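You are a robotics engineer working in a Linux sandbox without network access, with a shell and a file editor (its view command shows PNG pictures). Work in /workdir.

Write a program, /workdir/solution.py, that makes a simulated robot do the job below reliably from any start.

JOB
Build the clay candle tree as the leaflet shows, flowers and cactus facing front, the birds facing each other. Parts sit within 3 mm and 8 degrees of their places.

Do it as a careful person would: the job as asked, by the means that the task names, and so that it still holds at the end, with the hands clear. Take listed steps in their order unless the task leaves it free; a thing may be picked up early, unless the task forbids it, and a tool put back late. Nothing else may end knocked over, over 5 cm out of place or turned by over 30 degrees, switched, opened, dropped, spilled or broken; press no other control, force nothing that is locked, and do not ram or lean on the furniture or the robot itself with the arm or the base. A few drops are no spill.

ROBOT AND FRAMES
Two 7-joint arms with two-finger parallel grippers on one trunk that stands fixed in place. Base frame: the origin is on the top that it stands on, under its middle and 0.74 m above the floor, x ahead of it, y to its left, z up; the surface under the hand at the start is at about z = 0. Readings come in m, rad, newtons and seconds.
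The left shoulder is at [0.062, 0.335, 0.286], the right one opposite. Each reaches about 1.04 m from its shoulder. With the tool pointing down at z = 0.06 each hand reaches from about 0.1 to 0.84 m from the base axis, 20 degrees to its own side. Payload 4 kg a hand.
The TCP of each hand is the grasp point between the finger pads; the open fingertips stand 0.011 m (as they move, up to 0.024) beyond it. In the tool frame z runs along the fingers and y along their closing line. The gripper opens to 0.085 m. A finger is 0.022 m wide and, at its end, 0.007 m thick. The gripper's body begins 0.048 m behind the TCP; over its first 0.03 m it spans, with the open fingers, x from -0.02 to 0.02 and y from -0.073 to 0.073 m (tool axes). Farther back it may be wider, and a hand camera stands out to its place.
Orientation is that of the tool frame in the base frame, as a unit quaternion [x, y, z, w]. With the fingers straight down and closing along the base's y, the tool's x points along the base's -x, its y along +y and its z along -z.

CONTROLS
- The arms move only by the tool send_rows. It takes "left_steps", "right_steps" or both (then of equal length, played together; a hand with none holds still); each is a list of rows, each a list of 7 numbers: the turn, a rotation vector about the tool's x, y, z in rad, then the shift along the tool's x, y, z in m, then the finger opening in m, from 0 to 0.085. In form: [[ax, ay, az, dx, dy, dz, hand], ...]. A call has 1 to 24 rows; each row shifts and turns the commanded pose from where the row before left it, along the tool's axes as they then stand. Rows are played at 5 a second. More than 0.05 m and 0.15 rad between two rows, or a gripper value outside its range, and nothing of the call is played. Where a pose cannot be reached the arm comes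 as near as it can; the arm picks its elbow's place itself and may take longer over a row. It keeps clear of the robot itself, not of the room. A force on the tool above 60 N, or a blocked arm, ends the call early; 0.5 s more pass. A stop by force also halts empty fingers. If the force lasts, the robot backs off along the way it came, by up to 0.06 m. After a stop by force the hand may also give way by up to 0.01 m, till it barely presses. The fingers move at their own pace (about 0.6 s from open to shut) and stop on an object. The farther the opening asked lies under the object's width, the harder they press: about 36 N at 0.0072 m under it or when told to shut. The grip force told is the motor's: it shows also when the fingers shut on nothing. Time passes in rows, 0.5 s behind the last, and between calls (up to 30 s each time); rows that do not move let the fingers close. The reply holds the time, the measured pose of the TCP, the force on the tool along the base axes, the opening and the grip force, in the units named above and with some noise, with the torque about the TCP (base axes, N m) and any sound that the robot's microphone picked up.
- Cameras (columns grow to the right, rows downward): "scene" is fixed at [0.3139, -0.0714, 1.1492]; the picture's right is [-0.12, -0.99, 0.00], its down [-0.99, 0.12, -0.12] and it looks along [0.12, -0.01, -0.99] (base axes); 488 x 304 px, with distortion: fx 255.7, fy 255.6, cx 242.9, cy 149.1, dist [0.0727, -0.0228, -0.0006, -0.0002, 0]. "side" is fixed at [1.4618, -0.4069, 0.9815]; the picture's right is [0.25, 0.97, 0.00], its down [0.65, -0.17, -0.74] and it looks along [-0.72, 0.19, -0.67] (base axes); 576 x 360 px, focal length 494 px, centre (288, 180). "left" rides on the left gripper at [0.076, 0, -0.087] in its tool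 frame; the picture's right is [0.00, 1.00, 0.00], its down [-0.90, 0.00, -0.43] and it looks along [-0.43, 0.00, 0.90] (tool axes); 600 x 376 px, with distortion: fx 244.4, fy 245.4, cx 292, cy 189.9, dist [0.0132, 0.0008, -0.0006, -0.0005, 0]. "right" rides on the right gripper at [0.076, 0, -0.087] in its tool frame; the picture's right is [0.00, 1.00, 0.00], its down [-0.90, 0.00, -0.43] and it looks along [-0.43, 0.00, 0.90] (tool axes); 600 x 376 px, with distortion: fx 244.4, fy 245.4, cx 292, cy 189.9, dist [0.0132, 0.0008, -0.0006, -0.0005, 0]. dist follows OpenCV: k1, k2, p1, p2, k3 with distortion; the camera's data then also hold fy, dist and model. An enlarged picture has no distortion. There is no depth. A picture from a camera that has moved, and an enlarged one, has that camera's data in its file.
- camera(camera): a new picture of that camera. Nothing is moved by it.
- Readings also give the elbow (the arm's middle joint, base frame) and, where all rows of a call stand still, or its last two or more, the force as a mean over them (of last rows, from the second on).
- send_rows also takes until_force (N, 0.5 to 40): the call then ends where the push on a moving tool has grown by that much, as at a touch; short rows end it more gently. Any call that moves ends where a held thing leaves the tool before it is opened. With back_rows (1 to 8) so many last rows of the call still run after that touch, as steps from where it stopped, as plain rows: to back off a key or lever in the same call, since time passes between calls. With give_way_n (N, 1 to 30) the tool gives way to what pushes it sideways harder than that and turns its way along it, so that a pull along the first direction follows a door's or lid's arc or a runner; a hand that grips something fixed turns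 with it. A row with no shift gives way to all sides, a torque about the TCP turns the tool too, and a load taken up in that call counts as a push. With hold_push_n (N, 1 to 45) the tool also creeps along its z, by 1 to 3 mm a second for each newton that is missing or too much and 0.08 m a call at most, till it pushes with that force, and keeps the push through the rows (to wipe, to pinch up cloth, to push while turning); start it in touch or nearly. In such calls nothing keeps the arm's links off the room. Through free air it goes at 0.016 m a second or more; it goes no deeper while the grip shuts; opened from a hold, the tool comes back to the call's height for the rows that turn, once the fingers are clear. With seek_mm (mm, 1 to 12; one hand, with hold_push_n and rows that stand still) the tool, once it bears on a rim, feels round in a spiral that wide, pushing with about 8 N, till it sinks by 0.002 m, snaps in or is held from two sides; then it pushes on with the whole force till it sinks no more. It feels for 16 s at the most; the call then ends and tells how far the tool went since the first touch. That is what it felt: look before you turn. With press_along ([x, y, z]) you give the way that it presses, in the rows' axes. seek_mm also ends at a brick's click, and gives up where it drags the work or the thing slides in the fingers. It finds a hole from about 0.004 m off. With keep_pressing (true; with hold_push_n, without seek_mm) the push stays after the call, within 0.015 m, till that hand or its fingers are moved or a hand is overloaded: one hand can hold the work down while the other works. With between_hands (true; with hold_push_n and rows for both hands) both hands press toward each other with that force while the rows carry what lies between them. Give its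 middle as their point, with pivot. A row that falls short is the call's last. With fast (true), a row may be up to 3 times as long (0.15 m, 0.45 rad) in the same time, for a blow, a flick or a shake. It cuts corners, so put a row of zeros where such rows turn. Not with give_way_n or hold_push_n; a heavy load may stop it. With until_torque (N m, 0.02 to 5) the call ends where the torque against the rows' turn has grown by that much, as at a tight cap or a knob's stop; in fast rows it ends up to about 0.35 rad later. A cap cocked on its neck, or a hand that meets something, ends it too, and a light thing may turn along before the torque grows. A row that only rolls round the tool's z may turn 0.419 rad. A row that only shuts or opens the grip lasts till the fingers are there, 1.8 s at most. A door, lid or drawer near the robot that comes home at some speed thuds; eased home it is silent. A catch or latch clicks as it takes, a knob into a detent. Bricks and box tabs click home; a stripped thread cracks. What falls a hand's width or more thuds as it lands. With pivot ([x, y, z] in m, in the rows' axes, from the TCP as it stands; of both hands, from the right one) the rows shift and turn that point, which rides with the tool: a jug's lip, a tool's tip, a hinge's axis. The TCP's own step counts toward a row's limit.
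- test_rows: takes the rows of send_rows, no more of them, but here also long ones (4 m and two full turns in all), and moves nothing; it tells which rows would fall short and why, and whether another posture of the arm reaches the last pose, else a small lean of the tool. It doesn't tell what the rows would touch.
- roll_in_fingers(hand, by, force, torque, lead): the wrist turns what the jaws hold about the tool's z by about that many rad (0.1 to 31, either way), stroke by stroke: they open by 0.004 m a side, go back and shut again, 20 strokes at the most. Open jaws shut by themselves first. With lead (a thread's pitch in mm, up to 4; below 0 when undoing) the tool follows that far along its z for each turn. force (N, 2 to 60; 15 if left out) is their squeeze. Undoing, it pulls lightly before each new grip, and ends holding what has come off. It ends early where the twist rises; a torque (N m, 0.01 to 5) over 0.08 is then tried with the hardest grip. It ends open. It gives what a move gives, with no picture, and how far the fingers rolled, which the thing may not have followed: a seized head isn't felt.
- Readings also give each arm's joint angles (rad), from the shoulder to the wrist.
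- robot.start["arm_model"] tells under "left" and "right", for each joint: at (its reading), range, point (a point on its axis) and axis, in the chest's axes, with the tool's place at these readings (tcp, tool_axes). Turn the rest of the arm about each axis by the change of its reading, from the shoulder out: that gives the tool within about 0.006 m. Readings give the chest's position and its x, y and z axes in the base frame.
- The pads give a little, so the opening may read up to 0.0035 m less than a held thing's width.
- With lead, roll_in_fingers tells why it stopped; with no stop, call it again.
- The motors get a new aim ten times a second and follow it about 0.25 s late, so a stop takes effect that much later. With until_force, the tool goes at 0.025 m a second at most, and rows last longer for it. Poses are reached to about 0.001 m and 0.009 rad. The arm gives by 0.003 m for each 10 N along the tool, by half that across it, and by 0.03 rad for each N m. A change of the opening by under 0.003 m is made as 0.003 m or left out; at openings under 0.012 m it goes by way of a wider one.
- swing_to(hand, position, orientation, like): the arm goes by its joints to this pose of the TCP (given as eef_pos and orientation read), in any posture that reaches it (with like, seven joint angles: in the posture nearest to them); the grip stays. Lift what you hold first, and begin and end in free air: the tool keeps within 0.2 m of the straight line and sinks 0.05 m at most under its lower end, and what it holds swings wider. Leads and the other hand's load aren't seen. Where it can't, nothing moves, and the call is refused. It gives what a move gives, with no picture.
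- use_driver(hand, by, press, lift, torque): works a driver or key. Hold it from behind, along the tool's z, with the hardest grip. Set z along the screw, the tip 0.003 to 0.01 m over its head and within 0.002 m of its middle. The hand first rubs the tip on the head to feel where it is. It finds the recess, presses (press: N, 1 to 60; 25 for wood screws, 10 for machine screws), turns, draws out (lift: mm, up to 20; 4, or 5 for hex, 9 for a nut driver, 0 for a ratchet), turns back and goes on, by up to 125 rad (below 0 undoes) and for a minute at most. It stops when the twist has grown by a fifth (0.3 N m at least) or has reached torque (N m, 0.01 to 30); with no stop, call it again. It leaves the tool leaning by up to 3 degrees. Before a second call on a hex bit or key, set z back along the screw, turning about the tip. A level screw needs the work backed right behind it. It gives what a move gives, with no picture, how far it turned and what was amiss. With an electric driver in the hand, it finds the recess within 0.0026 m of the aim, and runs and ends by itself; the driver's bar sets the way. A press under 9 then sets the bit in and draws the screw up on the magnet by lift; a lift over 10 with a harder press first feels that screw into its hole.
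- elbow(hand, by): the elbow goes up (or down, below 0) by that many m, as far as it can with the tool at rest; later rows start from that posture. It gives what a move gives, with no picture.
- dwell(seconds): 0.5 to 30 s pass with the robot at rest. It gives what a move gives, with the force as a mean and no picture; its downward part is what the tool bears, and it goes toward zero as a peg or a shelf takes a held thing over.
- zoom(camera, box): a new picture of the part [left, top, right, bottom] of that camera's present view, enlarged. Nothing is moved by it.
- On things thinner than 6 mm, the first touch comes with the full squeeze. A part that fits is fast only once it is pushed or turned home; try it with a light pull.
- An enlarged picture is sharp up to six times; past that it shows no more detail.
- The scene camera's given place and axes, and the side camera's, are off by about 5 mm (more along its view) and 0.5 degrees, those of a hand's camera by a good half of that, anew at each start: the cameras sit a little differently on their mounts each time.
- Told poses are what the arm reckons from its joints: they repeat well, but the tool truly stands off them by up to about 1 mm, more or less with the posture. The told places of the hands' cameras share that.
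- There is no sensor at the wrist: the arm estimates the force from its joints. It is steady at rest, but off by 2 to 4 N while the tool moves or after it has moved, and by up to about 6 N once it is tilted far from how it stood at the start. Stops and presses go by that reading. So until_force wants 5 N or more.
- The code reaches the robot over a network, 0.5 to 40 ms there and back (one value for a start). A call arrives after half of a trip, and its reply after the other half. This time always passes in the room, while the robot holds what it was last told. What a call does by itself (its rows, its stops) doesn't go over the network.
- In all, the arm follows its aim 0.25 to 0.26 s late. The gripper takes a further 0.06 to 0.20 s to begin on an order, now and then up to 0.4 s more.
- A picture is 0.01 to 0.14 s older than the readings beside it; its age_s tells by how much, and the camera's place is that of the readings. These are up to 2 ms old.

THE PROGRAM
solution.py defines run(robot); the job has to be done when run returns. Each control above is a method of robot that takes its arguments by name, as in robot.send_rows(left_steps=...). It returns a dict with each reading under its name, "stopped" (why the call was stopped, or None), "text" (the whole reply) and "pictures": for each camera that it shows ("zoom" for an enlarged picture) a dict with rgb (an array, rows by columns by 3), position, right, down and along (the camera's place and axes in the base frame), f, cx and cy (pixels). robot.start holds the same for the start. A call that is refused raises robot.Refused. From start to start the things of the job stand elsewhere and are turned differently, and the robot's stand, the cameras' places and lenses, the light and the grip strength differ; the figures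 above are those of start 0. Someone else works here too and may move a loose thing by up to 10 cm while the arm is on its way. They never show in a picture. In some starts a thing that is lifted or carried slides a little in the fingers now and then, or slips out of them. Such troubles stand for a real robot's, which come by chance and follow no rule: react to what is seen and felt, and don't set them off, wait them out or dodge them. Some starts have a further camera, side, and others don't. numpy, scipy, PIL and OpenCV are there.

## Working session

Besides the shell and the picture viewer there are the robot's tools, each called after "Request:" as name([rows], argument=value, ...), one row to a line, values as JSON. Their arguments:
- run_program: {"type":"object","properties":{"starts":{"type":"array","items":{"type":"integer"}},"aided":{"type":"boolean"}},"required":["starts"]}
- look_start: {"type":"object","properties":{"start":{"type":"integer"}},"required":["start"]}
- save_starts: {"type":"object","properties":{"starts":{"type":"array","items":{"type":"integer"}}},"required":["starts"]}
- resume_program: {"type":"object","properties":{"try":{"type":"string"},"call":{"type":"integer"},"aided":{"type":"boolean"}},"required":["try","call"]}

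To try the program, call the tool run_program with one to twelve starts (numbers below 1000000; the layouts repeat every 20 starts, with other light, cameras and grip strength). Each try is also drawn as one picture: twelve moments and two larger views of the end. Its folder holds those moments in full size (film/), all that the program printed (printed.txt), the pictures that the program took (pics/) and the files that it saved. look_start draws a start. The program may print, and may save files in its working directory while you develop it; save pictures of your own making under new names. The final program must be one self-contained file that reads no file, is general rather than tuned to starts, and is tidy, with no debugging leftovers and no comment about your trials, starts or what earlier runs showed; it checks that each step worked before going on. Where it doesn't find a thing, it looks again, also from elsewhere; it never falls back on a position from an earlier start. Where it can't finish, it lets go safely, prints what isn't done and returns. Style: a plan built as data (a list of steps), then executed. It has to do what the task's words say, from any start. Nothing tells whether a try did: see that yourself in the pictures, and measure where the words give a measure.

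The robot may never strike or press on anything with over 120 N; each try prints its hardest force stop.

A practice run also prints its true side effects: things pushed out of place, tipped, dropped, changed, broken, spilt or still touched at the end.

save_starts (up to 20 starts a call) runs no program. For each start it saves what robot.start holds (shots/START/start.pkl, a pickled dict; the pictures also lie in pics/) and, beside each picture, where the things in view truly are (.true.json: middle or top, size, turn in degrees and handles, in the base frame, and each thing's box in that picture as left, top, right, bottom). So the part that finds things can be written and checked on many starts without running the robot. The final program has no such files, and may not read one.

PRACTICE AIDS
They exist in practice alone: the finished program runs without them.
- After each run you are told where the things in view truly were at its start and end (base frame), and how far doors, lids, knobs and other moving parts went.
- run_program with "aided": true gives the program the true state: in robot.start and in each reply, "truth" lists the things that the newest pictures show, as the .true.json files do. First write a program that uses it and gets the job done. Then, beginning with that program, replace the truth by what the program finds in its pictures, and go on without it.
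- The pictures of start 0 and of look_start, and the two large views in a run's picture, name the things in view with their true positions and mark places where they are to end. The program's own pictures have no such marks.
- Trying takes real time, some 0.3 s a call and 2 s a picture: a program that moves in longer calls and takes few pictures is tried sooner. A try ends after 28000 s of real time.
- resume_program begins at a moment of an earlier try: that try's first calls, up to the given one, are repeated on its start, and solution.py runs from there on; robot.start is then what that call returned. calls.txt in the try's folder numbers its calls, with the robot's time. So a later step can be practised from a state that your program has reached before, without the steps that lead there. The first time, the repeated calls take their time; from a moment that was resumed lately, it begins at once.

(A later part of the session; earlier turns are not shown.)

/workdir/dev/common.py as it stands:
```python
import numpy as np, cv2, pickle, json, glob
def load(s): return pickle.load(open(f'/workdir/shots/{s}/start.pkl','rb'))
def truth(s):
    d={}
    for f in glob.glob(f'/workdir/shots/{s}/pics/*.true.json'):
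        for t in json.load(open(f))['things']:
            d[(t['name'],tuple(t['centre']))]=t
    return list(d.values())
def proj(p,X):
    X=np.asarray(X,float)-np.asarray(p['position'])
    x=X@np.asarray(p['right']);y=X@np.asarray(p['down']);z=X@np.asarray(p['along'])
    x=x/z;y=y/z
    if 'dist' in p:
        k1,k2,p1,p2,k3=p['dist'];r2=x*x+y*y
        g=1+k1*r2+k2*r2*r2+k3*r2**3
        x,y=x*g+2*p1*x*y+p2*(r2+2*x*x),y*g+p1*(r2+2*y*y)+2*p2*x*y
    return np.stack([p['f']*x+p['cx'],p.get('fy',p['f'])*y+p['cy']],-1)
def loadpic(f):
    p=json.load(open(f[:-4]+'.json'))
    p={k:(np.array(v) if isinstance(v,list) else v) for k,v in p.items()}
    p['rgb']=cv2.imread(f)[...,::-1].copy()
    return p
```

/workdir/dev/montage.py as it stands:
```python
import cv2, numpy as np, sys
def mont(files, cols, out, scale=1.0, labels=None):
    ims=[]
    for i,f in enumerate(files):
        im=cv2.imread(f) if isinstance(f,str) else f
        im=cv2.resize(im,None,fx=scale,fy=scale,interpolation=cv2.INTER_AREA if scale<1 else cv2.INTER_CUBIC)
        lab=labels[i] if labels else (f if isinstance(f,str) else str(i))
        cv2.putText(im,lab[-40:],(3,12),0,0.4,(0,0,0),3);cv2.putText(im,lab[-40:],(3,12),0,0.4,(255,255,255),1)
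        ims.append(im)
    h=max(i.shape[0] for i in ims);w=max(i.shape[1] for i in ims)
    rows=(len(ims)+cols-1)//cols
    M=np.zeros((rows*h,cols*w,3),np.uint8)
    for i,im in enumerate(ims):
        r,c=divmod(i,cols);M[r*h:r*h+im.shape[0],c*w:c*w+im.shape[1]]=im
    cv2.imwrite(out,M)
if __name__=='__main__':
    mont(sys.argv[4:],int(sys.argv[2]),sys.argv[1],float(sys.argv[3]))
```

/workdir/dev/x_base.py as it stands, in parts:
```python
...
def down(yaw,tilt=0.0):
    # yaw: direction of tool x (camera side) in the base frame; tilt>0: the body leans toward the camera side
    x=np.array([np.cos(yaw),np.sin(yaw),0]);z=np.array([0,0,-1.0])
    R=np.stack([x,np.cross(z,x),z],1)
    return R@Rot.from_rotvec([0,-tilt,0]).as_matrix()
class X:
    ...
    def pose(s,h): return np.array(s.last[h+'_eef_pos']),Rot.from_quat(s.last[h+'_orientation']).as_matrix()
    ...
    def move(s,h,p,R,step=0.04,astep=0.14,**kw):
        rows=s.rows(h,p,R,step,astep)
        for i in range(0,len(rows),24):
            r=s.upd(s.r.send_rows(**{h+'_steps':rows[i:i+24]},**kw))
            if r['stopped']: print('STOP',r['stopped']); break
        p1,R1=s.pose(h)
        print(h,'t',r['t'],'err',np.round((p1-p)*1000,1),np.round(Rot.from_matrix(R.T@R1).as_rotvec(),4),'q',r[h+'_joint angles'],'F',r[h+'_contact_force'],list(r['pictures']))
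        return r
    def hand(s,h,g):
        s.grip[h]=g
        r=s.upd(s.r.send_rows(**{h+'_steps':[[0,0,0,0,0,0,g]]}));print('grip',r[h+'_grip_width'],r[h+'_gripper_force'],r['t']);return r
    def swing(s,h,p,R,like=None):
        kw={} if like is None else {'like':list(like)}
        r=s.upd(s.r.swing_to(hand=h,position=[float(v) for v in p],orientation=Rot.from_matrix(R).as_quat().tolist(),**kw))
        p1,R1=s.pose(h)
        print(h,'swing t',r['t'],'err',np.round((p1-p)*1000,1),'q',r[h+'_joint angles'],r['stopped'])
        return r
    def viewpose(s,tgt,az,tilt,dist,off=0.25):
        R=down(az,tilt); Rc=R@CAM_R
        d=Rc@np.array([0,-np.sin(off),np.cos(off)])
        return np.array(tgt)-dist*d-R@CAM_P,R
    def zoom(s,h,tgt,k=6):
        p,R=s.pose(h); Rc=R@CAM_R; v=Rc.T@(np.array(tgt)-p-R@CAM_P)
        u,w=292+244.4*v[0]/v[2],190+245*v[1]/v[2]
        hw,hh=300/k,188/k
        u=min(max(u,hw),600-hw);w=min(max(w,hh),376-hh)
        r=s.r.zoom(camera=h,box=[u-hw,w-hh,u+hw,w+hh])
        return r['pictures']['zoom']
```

View /workdir/dev/m1.png

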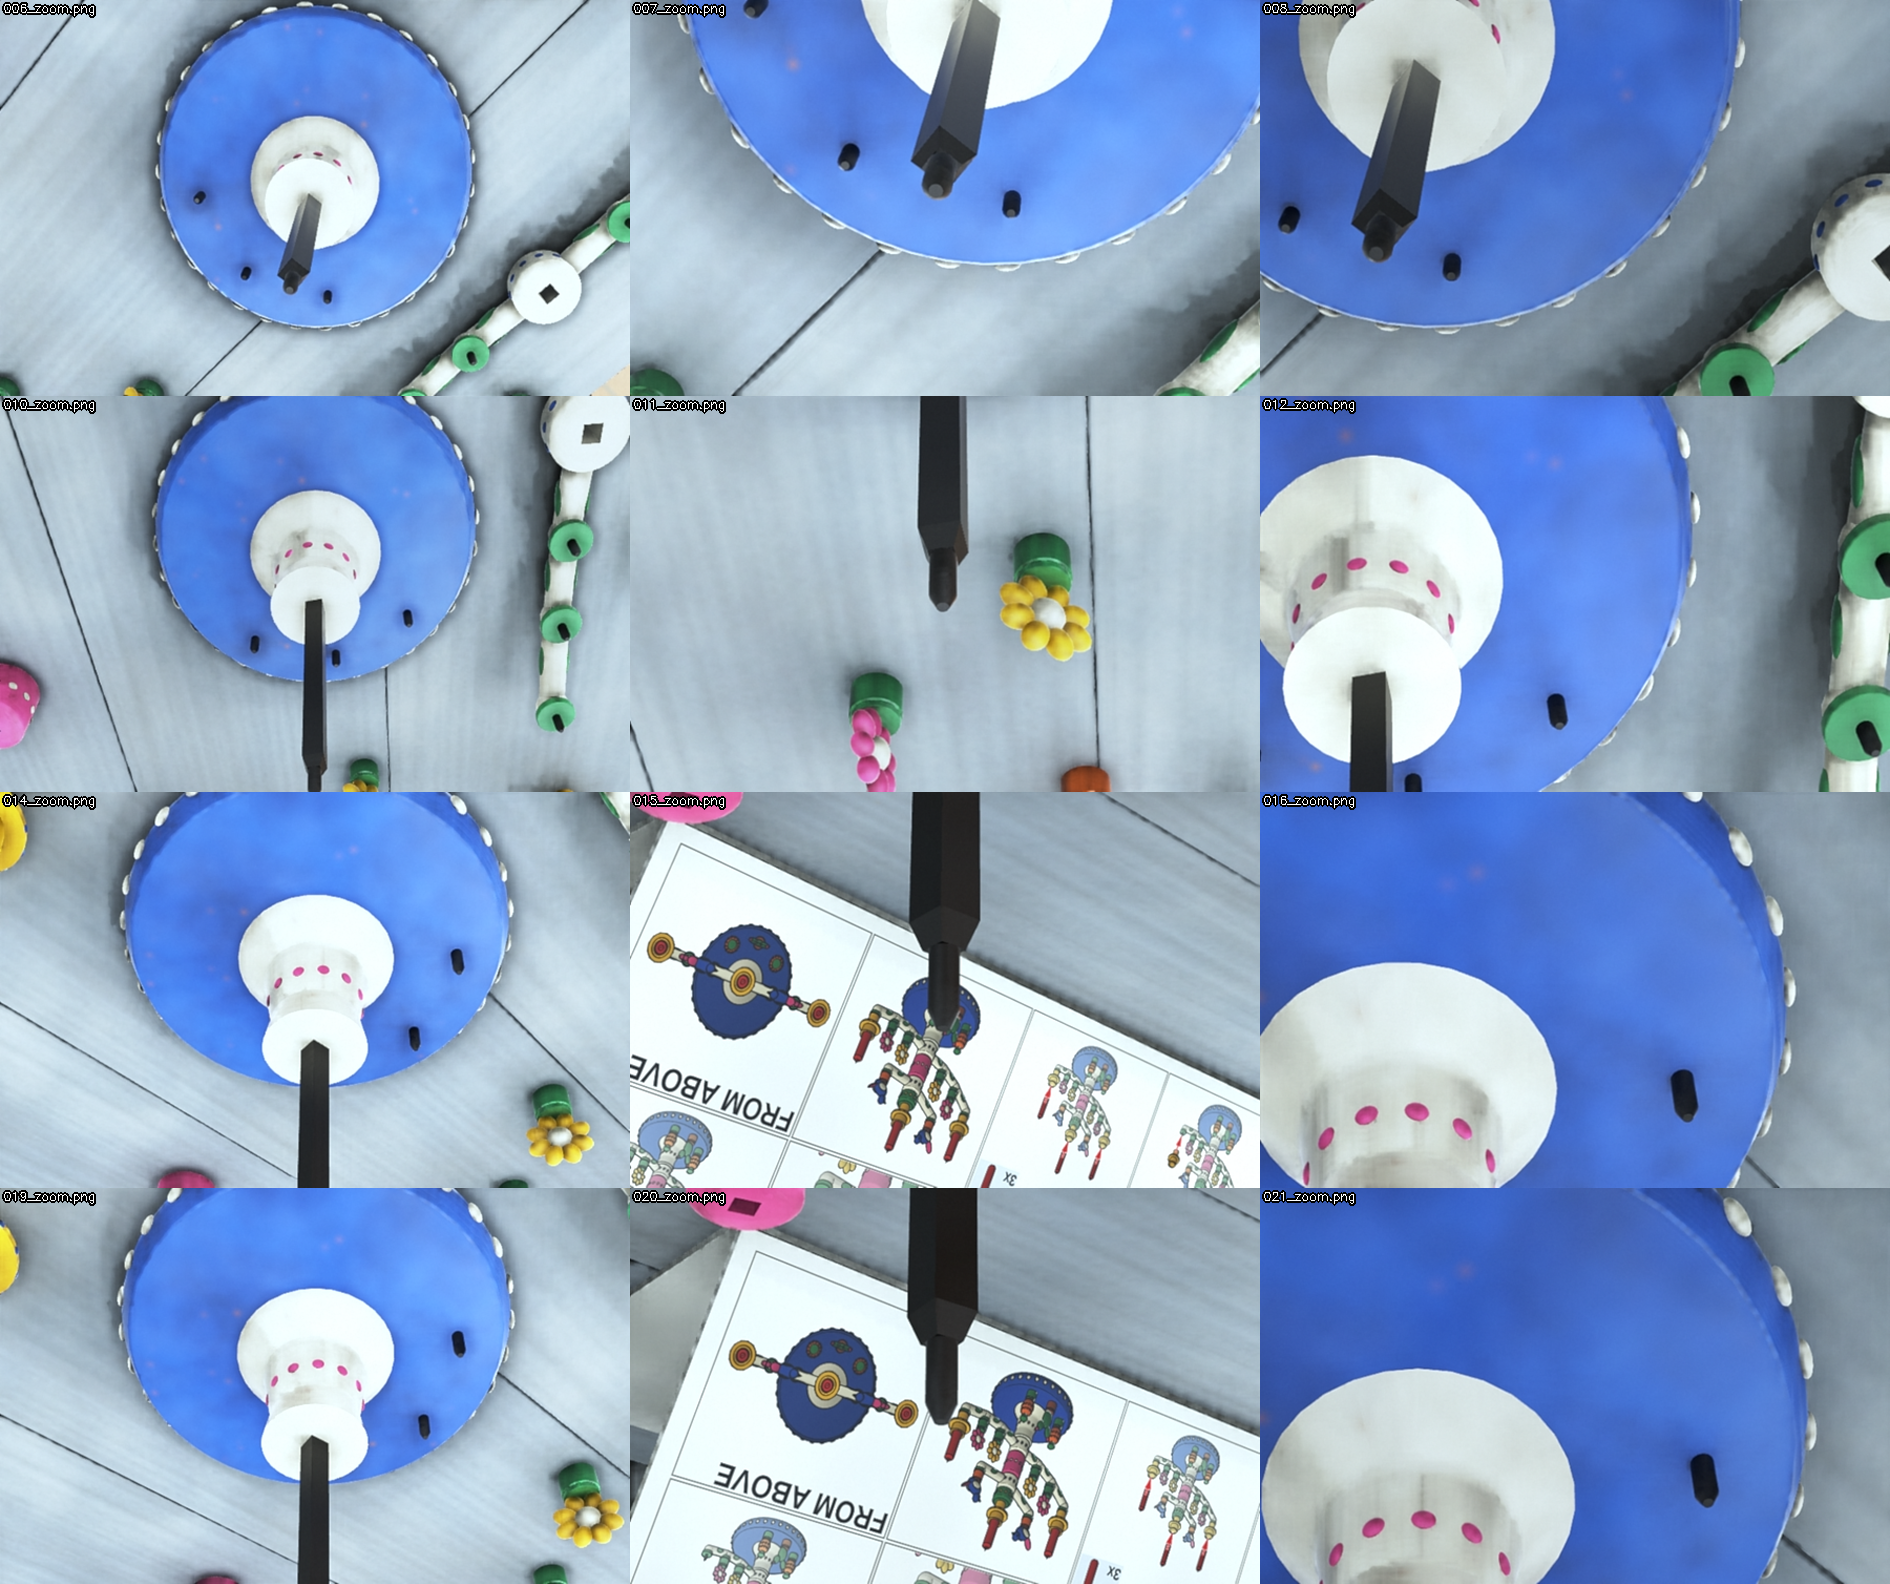

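```bash
cd /workdir; cat >> dev/x_base.py <<'E'

def rodrigues(axis,ang):
    K=np.array([[0,-axis[2],axis[1]],[axis[2],0,-axis[0]],[-axis[1],axis[0],0]])
    return np.eye(3)+np.sin(ang)[...,None,None]*K+(1-np.cos(ang))[...,None,None]*(K@K)
class Kin:
    def __init__(s,m,chest):
        s.at=np.array(m['at']);s.rng=np.array(m['range']);s.pt=np.array(m['point'])+chest
        s.ax=np.array(m['axis']);s.ax/=np.linalg.norm(s.ax,axis=1)[:,None]
        s.tcp=np.array(m['tcp'])+chest;s.R=Rot.from_matrix(np.array(m['tool_axes']).T).as_matrix()
    def fk(s,q):
        q=np.atleast_2d(q);R=np.broadcast_to(np.eye(3),(len(q),3,3));t=np.zeros((len(q),3));P=[];A=[]
        for i in range(7):
            P.append(R@s.pt[i]+t);A.append(R@s.ax[i])
            R=R@rodrigues(s.ax[i],q[:,i]-s.at[i]);t=P[-1]-R@s.pt[i]
        return R@s.tcp+t,R@s.R,np.stack(P,1),np.stack(A,1)
    def ik(s,p,R,q,it=40):
        q=np.array(np.atleast_2d(q),float)
        for _ in range(it):
            pp,RR,P,A=s.fk(q)
            e=np.concatenate([p-pp,0.3*Rot.from_matrix(R@RR.transpose(0,2,1)).as_rotvec()],1)
            J=np.concatenate([np.cross(A,pp[:,None]-P),0.3*A],2).transpose(0,2,1).copy()
            J[:,:,2]=0
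            dq=(J.transpose(0,2,1)@np.linalg.solve(J@J.transpose(0,2,1)+1e-4*np.eye(6),e[...,None]))[...,0]
            q+=dq*np.minimum(1,0.5/(np.abs(dq).max(1,keepdims=True)+1e-9))
        q=(q+np.pi)%(2*np.pi)-np.pi
        ok=(np.linalg.norm(e,axis=1)<1e-3)&(q>s.rng[:,0]+.03).all(1)&(q<s.rng[:,1]-.03).all(1)
        return q,ok
def best_q(kin,p,R):
    rs=np.random.RandomState(0)
    q=np.stack([rs.uniform(-2,2,60),np.full(60,.4),rs.choice([0,0,.3,-.3,.7,-.7],60),np.full(60,1.4),rs.uniform(-.5,.5,60),np.full(60,1.2),rs.uniform(-3,3,60)],1)
    q,ok=kin.ik(np.array(p),R,q)
    if not ok.any(): return None
    q=q[ok];c=np.abs(q[:,2])+.3*np.abs(q[:,4])+(q[:,1]<-.6)*3+(np.abs(q[:,0])>2.2)*3
    return q[c.argmin()]
E
cat > dev/e2.py <<'E'
def run(robot):
    x=X(robot)
    K={h:Kin(robot.start['arm_model'][h],np.array(robot.start['chest position'])) for h in('left','right')}
    T={}
    for t in robot.start['truth']: T.setdefault(t['name'],[]).append(t)
    p,R=x.pose('right')
    x.move('right',p+[0,0,0.1],R)
    p,R=x.pose('left')
    x.move('left',p+[0,0,0.1],R)
    x.swing('left',[0.3,0.45,0.4],R,best_q(K['left'],[0.3,0.45,0.4],R))
    meta=[]
    def look(h,name,c,azs,tilt=0.6,dist=0.22,k=4,off=0.0):
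        for az in azs:
            p,R=x.viewpose(c,np.radians(az),tilt,dist,off)
            q=best_q(K[h],p,R)
            if q is None: print('noik',name,az); continue
            up=np.array([p[0],p[1],0.3]);q=best_q(K[h],up,R)
            if q is None: print('noik',name,az); continue
            try: x.swing(h,up,R,q)
            except robot.Refused as e: print('ref',e); continue
            print('   like',np.round(q,3),'fk err',np.round((K[h].fk(x.last[h+'_joint angles'])[0][0]-x.pose(h)[0])*1000,1))
            x.move(h,p,R)
            z=x.zoom(h,c,k); meta.append((name,az,c,z,x.pose(h)))
            x.move(h,up,R)
    c=lambda n,i=0:T[n][i]['centre']
    look('right','bird',c('clay bird'),[70,25,-20,-110,-65])
    look('right','ypf',c('yellow clay flower'),[-77,-32,13])
    look('right','cup',c('candle cup'),[0,-60],k=4)
    look('right','cup',c('candle cup'),[-120],tilt=0,k=4,off=-0.3)
    look('right','sb',c('short bough'),[47,-133,-43],k=1.6)
    look('right','sb',c('short bough'),[47,-133],k=4)
    look('right','sb',c('short bough'),[-133],tilt=0,k=1.6,off=-0.3,dist=0.25)
    look('right','candle',[0.585,-0.545,0.025],[0,60],k=3)
    look('right','tb',c('tall bead'),[0],k=4)
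    look('right','tb',c('tall bead'),[-30],tilt=0,k=4,off=-0.2)
    x.swing('right',[0.45,-0.6,0.42],down(np.pi),best_q(K['right'],[0.45,-0.6,0.42],down(np.pi)))
    look('left','lb',c('long bough'),[44,60],k=1.2,dist=0.25)
    look('left','lb',c('long bough'),[44],k=4)
    look('left','lb',np.array(c('long bough'))+[-0.08,0.08,0],[44],k=2.5)
    look('left','shb',c('short bead'),[44,100],k=4)
    look('left','cactus',c('clay cactus'),[104,59,14],k=4)
    look('left','pine',c('clay pineapple'),[0,-40],k=4)
    look('left','foot',[0.396,-0.221,0.04],[100,60],k=2,dist=0.3)
    look('left','foot',[0.396,-0.221,0.19],[51],k=6,dist=0.2,tilt=0.9)
    pickle.dump(meta,open('meta.pkl','wb'))
    print('\n'*1200)
E
cat dev/x_base.py dev/e2.py > solution.py
```

```text
(no output)
```

Request:
run_program(starts=[9], aided=true)

```text
start 9: the program ran to its end; ended at 162 s after 88 calls; force stops 0; side effects: none; picture: runs/004_start9/film.png
truly, at the start (base frame, m): clay tree foot middle [0.396, -0.221, 0.103], turned 51.0 degrees; long bough middle [0.455, -0.091, 0.028], turned 134.0 degrees; tall bead middle [0.312, -0.421, 0.021], turned -28.0 degrees; short bough middle [0.731, -0.4, 0.025], turned 137.0 degrees; short bead middle [0.546, -0.095, 0.011], turned -18.0 degrees; clay cactus middle [0.281, -0.054, 0.029], turned 14.0 degrees; clay pineapple middle [0.199, 0.147, 0.027], turned -5.0 degrees; clay pineapple middle [0.071, -0.111, 0.027], turned 135.0 degrees; yellow clay flower middle [0.53, -0.329, 0.025], turned -167.0 degrees; yellow clay flower middle [0.159, -0.109, 0.025], turned 130.0 degrees; pink clay flower middle [0.529, -0.42, 0.025], turned 149.0 degrees; pink clay flower middle [0.22, 0.013, 0.025], turned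 -176.0 degrees; clay bird middle [0.627, -0.408, 0.023], turned 161.0 degrees; clay bird middle [0.126, 0.018, 0.023], turned 120.0 degrees; candle cup middle [0.659, -0.259, 0.018], turned 177.0 degrees; candle cup middle [0.265, -0.158, 0.018], turned 22.0 degrees
truly, at the end (base frame, m): clay tree foot middle [0.396, -0.221, 0.103], turned 51.0 degrees; long bough middle [0.455, -0.091, 0.028], turned 134.0 degrees; tall bead middle [0.312, -0.421, 0.021], turned -28.0 degrees; short bough middle [0.731, -0.4, 0.025], turned 137.0 degrees; short bead middle [0.546, -0.095, 0.011], turned -18.0 degrees; clay cactus middle [0.281, -0.054, 0.029], turned 14.0 degrees; clay pineapple middle [0.199, 0.147, 0.027], turned -5.0 degrees; clay pineapple middle [0.071, -0.111, 0.027], turned 135.0 degrees; yellow clay flower middle [0.53, -0.329, 0.025], turned -167.0 degrees; yellow clay flower middle [0.159, -0.109, 0.025], turned 130.0 degrees; pink clay flower middle [0.529, -0.42, 0.025], turned 149.0 degrees; pink clay flower middle [0.22, 0.013, 0.025], turned -176.0 degrees; clay bird middle [0.627, -0.408, 0.023], turned 161.0 degrees; clay bird middle [0.126, 0.018, 0.023], turned 120.0 degrees; candle cup middle [0.659, -0.259, 0.018], turned 177.0 degrees; candle cup middle [0.265, -0.158, 0.018], turned 22.0 degrees
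41, -0.611, 0.712, -2.04] None
   like [ 0.694  0.204  0.     1.838 -0.594  0.71  -2.058] fk err [1.  0.7 0.2]
left t 151.6 err [-0.3 -0.2 -0.1] [-0.0002  0.0017  0.0027] q [0.508, 0.445, -0.248, 2.056, -0.988, 0.312, -1.548] F [-2.8, 0.1, 0.1] []
left t 153.1 err [-0.5  0.1  0.2] [0.0006 0.0036 0.001 ] q [0.707, 0.202, 0.014, 1.836, -0.593, 0.714, -2.058] F [-0.4, -1.5, -0.6] []
left swing t 155.9 err [ 0.2  0.  -0.1] q [0.496, 0.663, -0.01, 1.107, -0.599, 1.419, -1.445] None
   like [ 0.5    0.662  0.     1.109 -0.608  1.419 -1.437] fk err [-0.3  0.3 -0.4]
left t 157.3 err [-0.9  0.   0.7] [-0.0014 -0.0012  0.0023] q [0.476, 0.787, -0.042, 1.335, -0.646, 1.122, -1.234] F [-1.9, 1.6, -0.8] []
left t 158.7 err [ 0.7 -0.3 -0.5] [-0.0017  0.0031  0.0024] q [0.492, 0.661, -0.016, 1.11, -0.597, 1.412, -1.442] F [-2.3, 0.8, -2.0] []
left swing t 160.2 err [ 0.2  0.3 -0.1] q [0.501, 0.834, -0.017, 0.983, -0.869, 1.543, -1.274] None
   like [ 0.509  0.834  0.     0.981 -0.882  1.55  -1.273] fk err [-0.   0.2 -0.4]
left t 161.1 err [-0.2 -0.6  0. ] [-0.0003 -0.0013  0.0017] q [0.496, 0.885, -0.028, 1.073, -0.873, 1.449, -1.168] F [-1.4, 0.8, -1.7] []
left t 162.1 err [-0.2  0.3  0.2] [-0.001   0.0031  0.    ] q [0.497, 0.834, -0.028, 0.981, -0.86, 1.541, -1.281] F [-0.7, -0.3, -2.0] []
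```

```bash
cd /workdir; ls runs/004*; cut -c1-170 runs/004_start9/printed.txt | grep -v '^$' | head -24;  grep -E 'noik|ref|STOP' runs/004_start9/printed.txt | cut -c1-300
```

```text
calls.txt
film
film.png
meta.pkl
pics
printed.txt
solution.py
right t 1.7 err [-0.5 -0.1 -0.5] [ 0.    -0.002  0.   ] q [-0.469, 0.244, 0.305, 1.143, -0.075, 1.765, -2.389] F [-1.3, 1.0, -0.6] []
left t 3.0 err [ 0.2 -0.1  0.5] [ 0.002 -0.002 -0.002] q [0.745, 0.422, -0.188, 1.187, 0.077, 1.538, 2.22] F [-0.4, 1.0, -1.0] []
left swing t 17.8 err [-0.2  0.2  0. ] q [-0.421, -0.112, 0.04, 1.665, 0.007, 1.587, -2.681] None
noik bird 70
noik bird 25
noik bird -20
right swing t 21.8 err [-0.  -0.2 -0.3] q [-0.579, 0.686, 0.007, 1.065, -0.585, 1.557, -1.274] None
   like [-0.583  0.683  0.     1.07  -0.582  1.55  -1.276] fk err [-0.1  0.3  0. ]
right t 23.4 err [ 0.3  0.1 -0.1] [-0.0031 -0.0014 -0.0015] q [-0.588, 0.887, -0.01, 1.335, -0.635, 1.162, -1.005] F [0.7, -1.0, -0.1] []
right t 25.7 err [-0.6 -0.  -0.1] [ 0.0071  0.0023 -0.    ] q [-0.571, 0.675, 0.024, 1.084, -0.597, 1.543, -1.264] F [-0.7, 0.1, -1.5] []
noik bird -65
right swing t 28.3 err [-0.1 -0.  -0.3] q [-0.44, 0.702, -0.005, 1.037, -0.469, 1.78, -0.923] None
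   like [-0.438  0.699  0.     1.039 -0.472  1.778 -0.916] fk err [-0.1  0.1 -0.2]
right t 29.9 err [ 1.2 -0.   0.1] [ 0.0049  0.0013 -0.0044] q [-0.44, 0.892, -0.003, 1.314, -0.473, 1.354, -0.702] F [1.2, -1.3, -0.4] []
right t 31.4 err [ 0.5 -0.1  0.7] [0.0017 0.0052 0.0011] q [-0.433, 0.696, 0.009, 1.038, -0.475, 1.777, -0.916] F [1.2, -0.4, -2.9] []
noik ypf -32
noik ypf 13
noik cup 0
noik cup -60
right swing t 35.8 err [ 0.  -0.6  0.3] q [0.017, 0.639, 0.014, 0.976, -0.01, 1.532, -2.096] None
   like [ 0.013  0.634  0.     0.986 -0.     1.522 -2.108] fk err [ 0.3 -0.4 -0.4]
right t 37.6 err [ 0.7 -0.2 -0.4] [0.0045 0.0003 0.0027] q [0.023, 0.801, 0.017, 1.363, -0.012, 0.974, -2.103] F [-0.5, 0.3, -0.3] []
right t 39.6 err [-0.3  0.   0.7] [0.0045 0.0003 0.0027] q [0.04, 0.628, 0.054, 0.993, -0.03, 1.517, -2.093] F [0.5, -0.5, -0.2] []
noik sb 47
noik bird 70
noik bird 25
noik bird -20
noik bird -65
noik ypf -32
noik ypf 13
noik cup 0
noik cup -60
noik sb 47
noik sb -43
noik sb 47
noik candle 0
noik shb 44
noik cactus 104
```

```bash
cd /workdir; python3 - <<'E'
import pickle,sys,cv2; sys.path.insert(0,'dev')
from montage import mont
m=pickle.load(open('runs/004_start9/meta.pkl','rb'))
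ims=[z['rgb'][::-1,::-1,::-1].copy() for n,a,c,z,p in m];lab=[f'{i} {n} {a}' for i,(n,a,c,z,p) in enumerate(m)]
mont(ims[:12],3,'dev/m1.png',1,lab[:12]);mont(ims[12:],3,'dev/m2.png',1,lab[12:])
E
```

```text
(no output)
```

View /workdir/dev/m1.png

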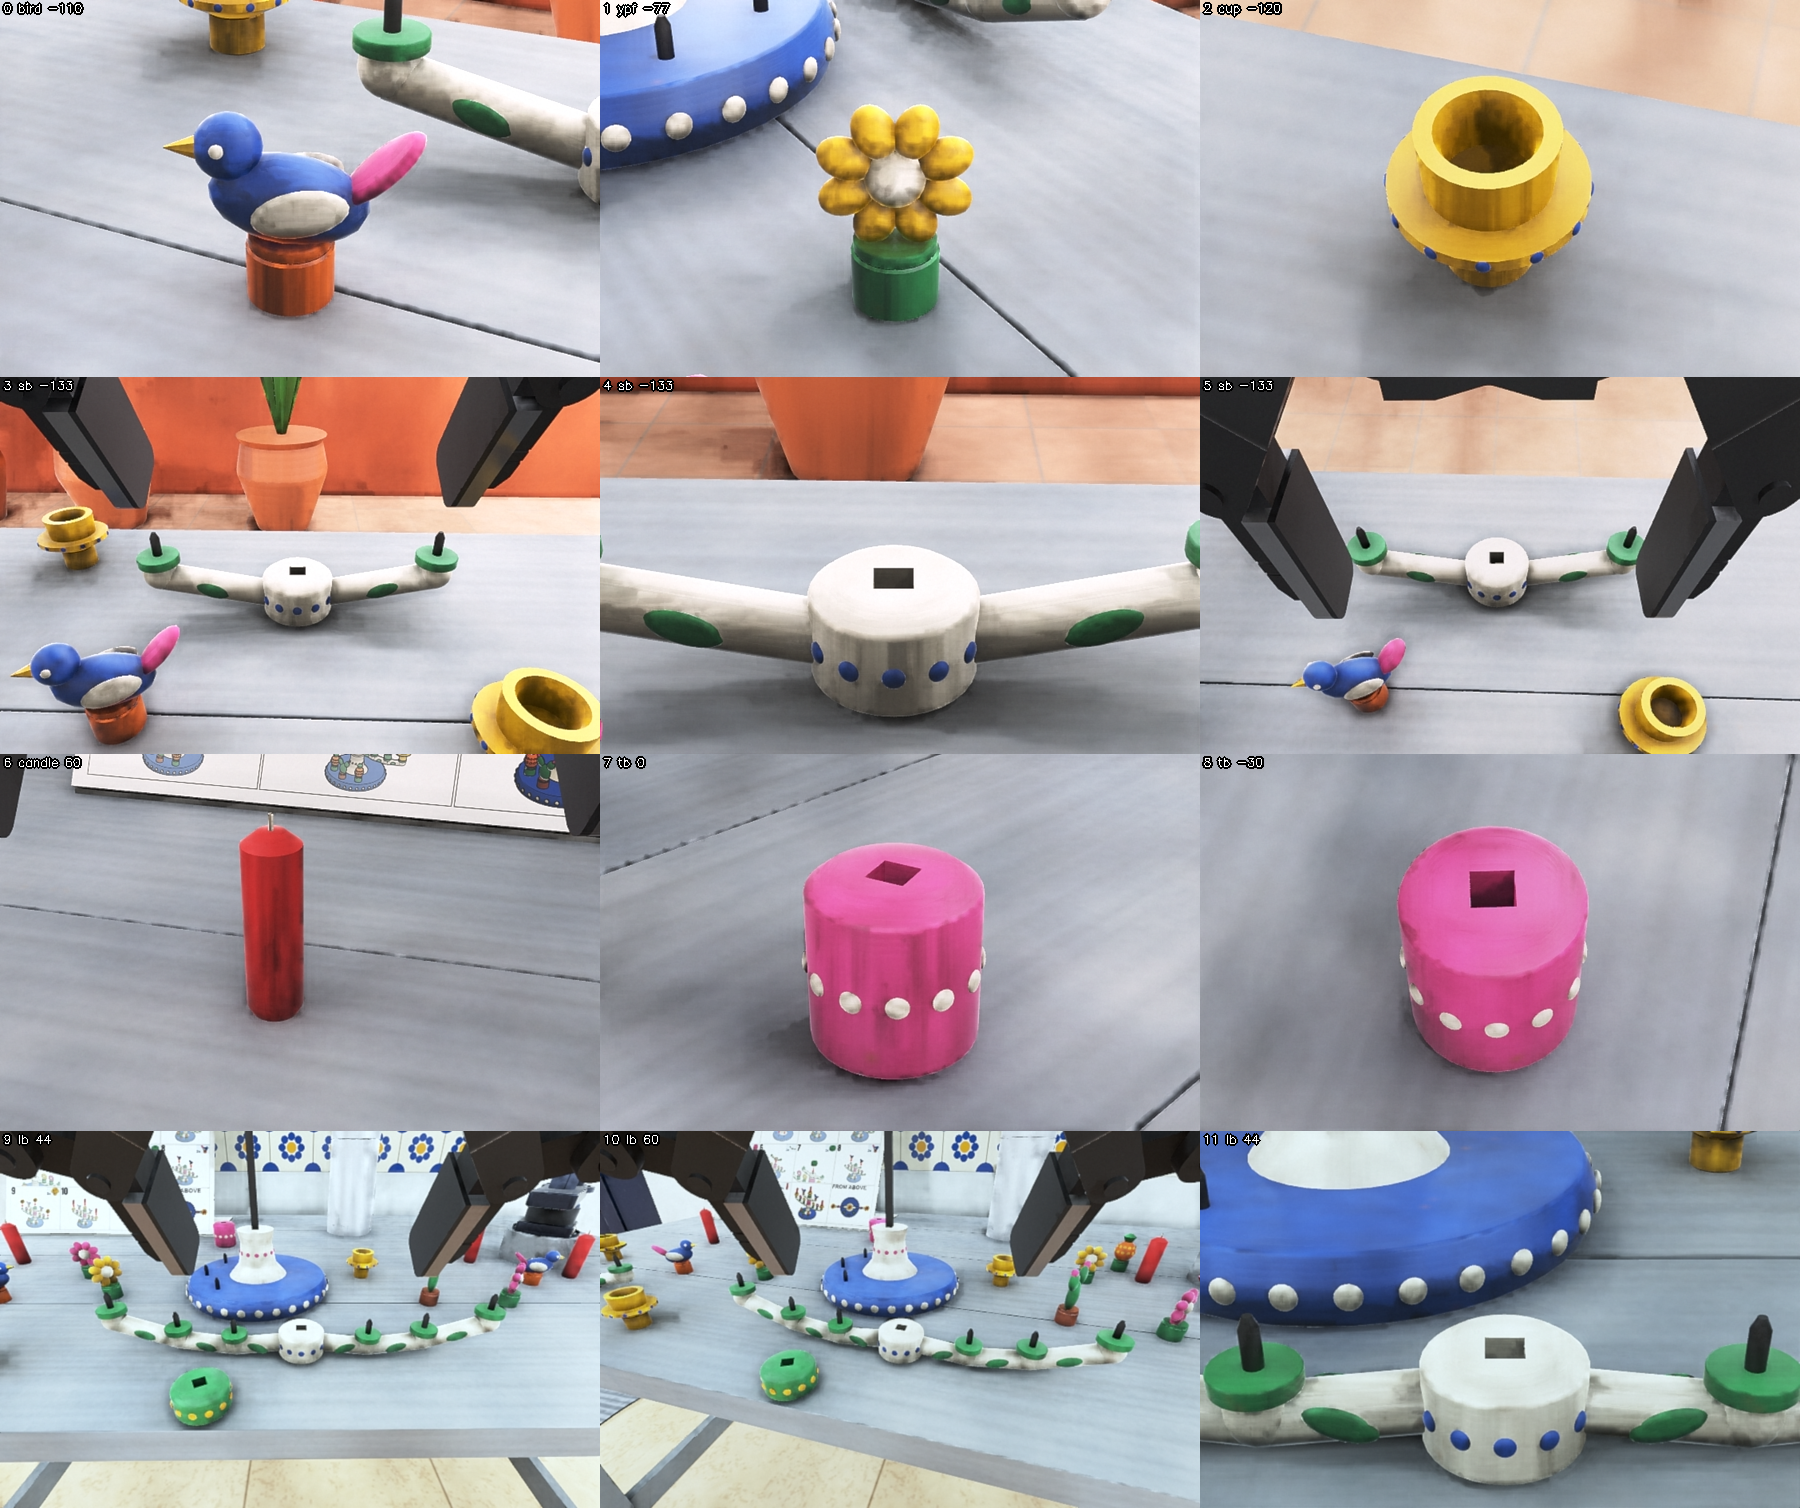

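View /workdir/dev/m2.png

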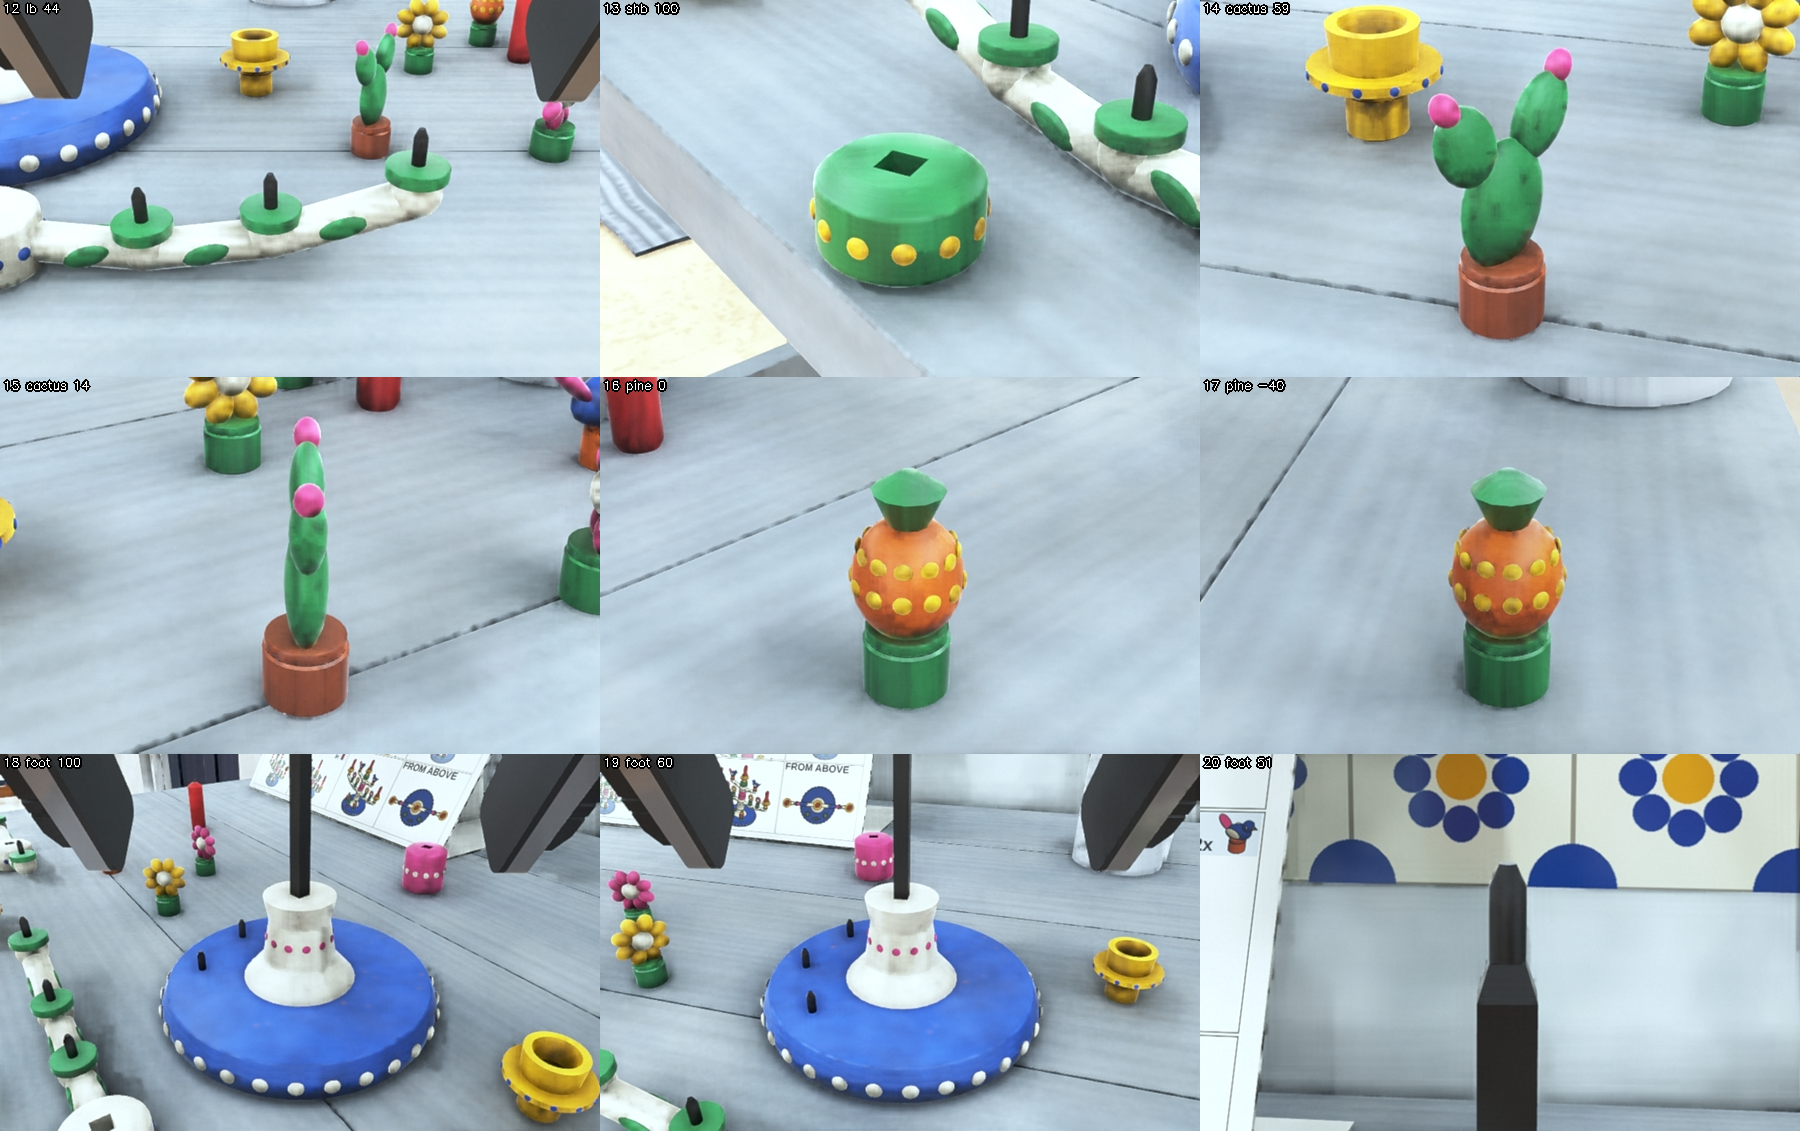

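```bash
cd /workdir; python3 - <<'E'
import sys,cv2; sys.path.insert(0,'dev')
from common import *; from montage import mont
S={}
for s in range(20):
    for t in truth(s): S.setdefault(t['name'],set()).add((tuple(t['size']),t['tilt']))
print(S)
# leaflet: warp each start picture onto one reference with SIFT
ref=cv2.imread('runs/002_start9/pics/005_zoom.png')
cv2.imwrite('dev/ref.png',ref)
sift=cv2.SIFT_create(contrastThreshold=0.02)
k0,d0=sift.detectAndCompute(ref,None)
ims=[]
for s in range(20):
    best=None
    for c in ['side','scene','right','left']:
        im=cv2.imread(f'shots/{s}/pics/000_{c}.png');im=cv2.resize(im,None,fx=2,fy=2,interpolation=cv2.INTER_CUBIC)
        k,d=sift.detectAndCompute(im,None)
        mm=[a for a,b in cv2.BFMatcher().knnMatch(d,d0,k=2) if a.distance<0.8*b.distance]
        if len(mm)<8: continue
        H,inl=cv2.findHomography(np.float32([k[a.queryIdx].pt for a in mm]),np.float32([k0[a.trainIdx].pt for a in mm]),cv2.RANSAC,4)
        if H is not None and (best is None or inl.sum()>best[0]): best=(inl.sum(),H,im)
    ims.append(cv2.warpPerspective(best[2],best[1],(576,360))[40:350,90:520] if best else np.zeros((310,430,3),np.uint8))
mont(ims,5,'dev/m1.png',0.92)
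E
```

```text
{'clay tree foot': {((0.166, 0.166, 0.205), 0)}, 'long bough': {((0.326, 0.038, 0.057), 0)}, 'tall bead': {((0.038, 0.038, 0.042), 0)}, 'short bough': {((0.17, 0.038, 0.049), 0)}, 'short bead': {((0.038, 0.038, 0.022), 0)}, 'clay cactus': {((0.039, 0.02, 0.058), 0)}, 'clay pineapple': {((0.025, 0.025, 0.054), 0)}, 'yellow clay flower': {((0.034, 0.02, 0.049), 0)}, 'pink clay flower': {((0.034, 0.02, 0.049), 0)}, 'clay bird': {((0.055, 0.02, 0.045), 0)}, 'candle cup': {((0.042, 0.042, 0.036), 0)}}
```

View /workdir/dev/m1.png

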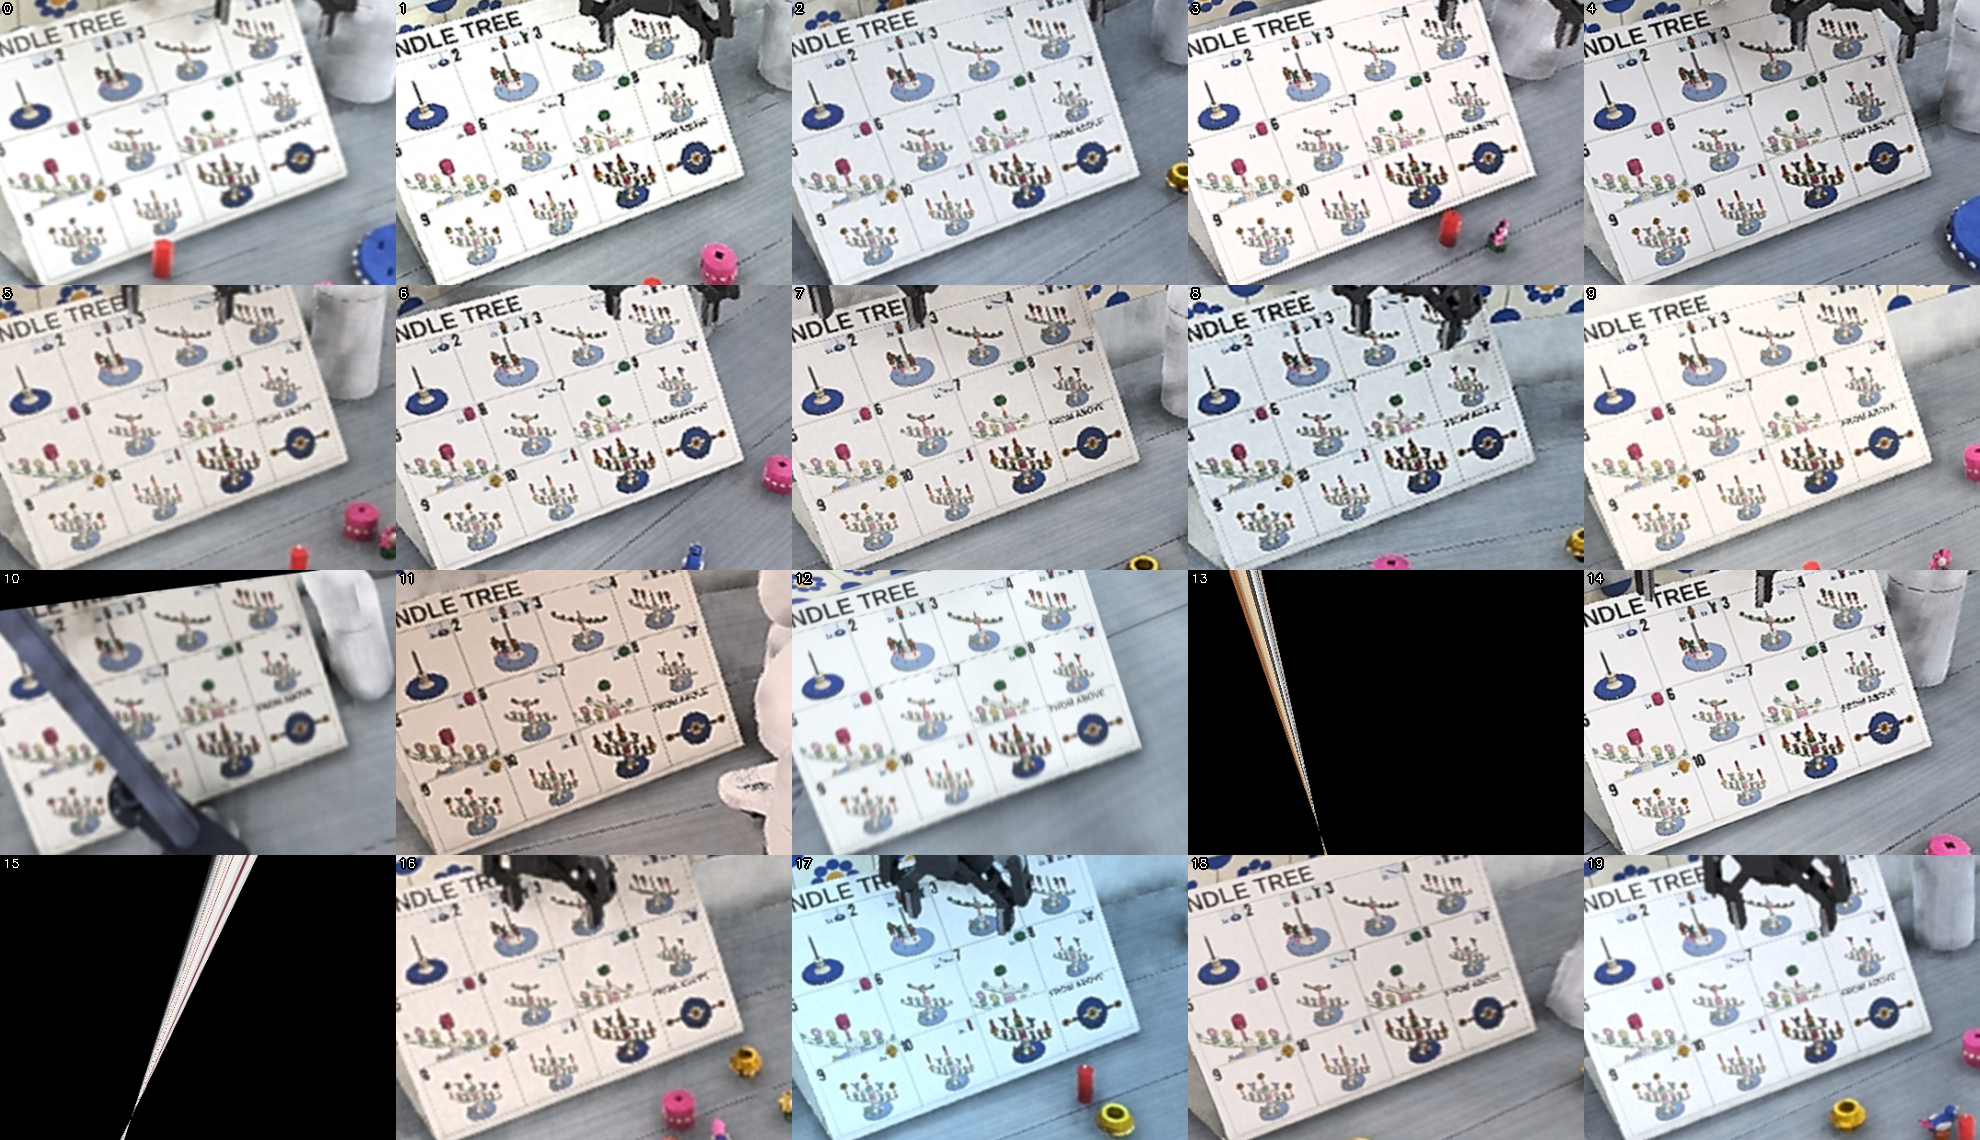

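```bash
cd /workdir; cat > dev/e3.py <<'E'
def run(robot):
    x=X(robot)
    K={h:Kin(robot.start['arm_model'][h],np.array(robot.start['chest position'])) for h in('left','right')}
    T={}
    for t in robot.start['truth']: T.setdefault(t['name'],[]).append(t)
    meta=[]
    def go(h,p,R):
        q=best_q(K[h],p,R)
        return x.swing(h,p,R,q)
    def snap(name,h,c,k):
        z=x.zoom(h,c,k); meta.append((name,h,c,z,x.pose('left'),x.pose('right'),x.last['right_grip_width'],x.last['left_joint angles'],x.last['right_joint angles']))
    p,R=x.pose('right'); x.move('right',p+[0,0,0.08],R)
    p,R=x.pose('left'); x.move('left',p+[0,0,0.1],R)
    # leaflet
    lp=np.array([0.42,-0.60,0.07])
    p,R=x.viewpose(lp,np.radians(40),0.45,0.33,0)
    try:
        go('right',p+[0,0,0.1],R);x.move('right',p,R)
        for u,v in [(300,188),(200,188),(400,188),(300,260),(200,260),(400,260),(300,120),(200,120),(400,120)]:
            z=robot.zoom(camera='right',box=[u-60,v-38,u+60,v+38])['pictures']['zoom'];meta.append(('leaf','right',None,z))
        x.move('right',p+[0,0,0.15],R)
    except Exception as e: print('ERR',e)
    S=np.array([0.55,-0.33,0.33])
    p,R=x.viewpose(S+[0,0,0.04],np.radians(90),np.radians(64.5),0.42,0)
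    go('left',p,R)
    for yaw in (180,90):
        go('right',S,down(np.radians(yaw)))
        for g in (0.085,0.045,0.02):
            x.hand('right',g)
            if g==0.085: snap(f'grip{yaw}_{g}','left',S+[0,0,0.15],1.01)
            snap(f'grip{yaw}_{g}','left',S+[0,0,0.05],2.6)
            if yaw==180: snap(f'own{g}','right',S+[0,0,-0.01],2 if g>0.05 else 3.5)
    p,R=x.viewpose(S+[0,0,-0.02],np.radians(90),np.radians(64.5),0.26,0)
    go('left',p,R)
    def show(name,c,yaw,z,w,k=5):
        R=down(np.radians(yaw));p=np.array([c[0],c[1],z])
        x.hand('right',w+0.02)
        go('right',[c[0],c[1],0.3],R)
        x.move('right',p+[0,0,0.05],R);x.move('right',p,R,step=0.01)
        x.hand('right',0.0);print('HELD',name,x.last['right_grip_width'],x.last['right_gripper_force'],x.last['right_contact_force'])
        x.move('right',p+[0,0,0.04],R,step=0.01)
        snap(name+' own','right',p+[0,0,0.02],4)
        x.move('right',[c[0],c[1],0.33],R)
        go('right',S,down(np.radians(90)));snap(name+' front','left',S+[0,0,-0.015],k)
        x.move('right',S,down(np.radians(90),-1.1));snap(name+' under','left',S+[0,0,-0.01],k)
        x.move('right',S,down(np.radians(90)))
        x.move('right',S,down(np.radians(180)));snap(name+' side','left',S+[0,0,-0.015],k)
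        go('right',[c[0],c[1],0.33],R)
        x.move('right',p+[0,0,0.03],R);x.move('right',p+[0,0,0.0005],R,step=0.005)
        x.hand('right',w+0.02)
        x.move('right',[c[0],c[1],0.3],R)
    c=lambda n,i=0:T[n][i]['centre']
    show('flower',c('yellow clay flower'),-167,0.031,0.02)
    show('bird',c('clay bird'),161,0.033,0.02)
    show('cup',c('candle cup'),170,0.05,0.03)
    show('tb',c('tall bead'),152,0.045,0.038)
    show('sb',c('short bough'),137,0.03,0.038,2)
    show('cactus',c('clay cactus'),194,0.032,0.02)
    show('shb',c('short bead'),162,0.03,0.038)
    pickle.dump(meta,open('meta.pkl','wb'))
    print('.\n'*1200)
E
cat dev/x_base.py dev/e3.py > solution.py
```

```text
(no output)
```

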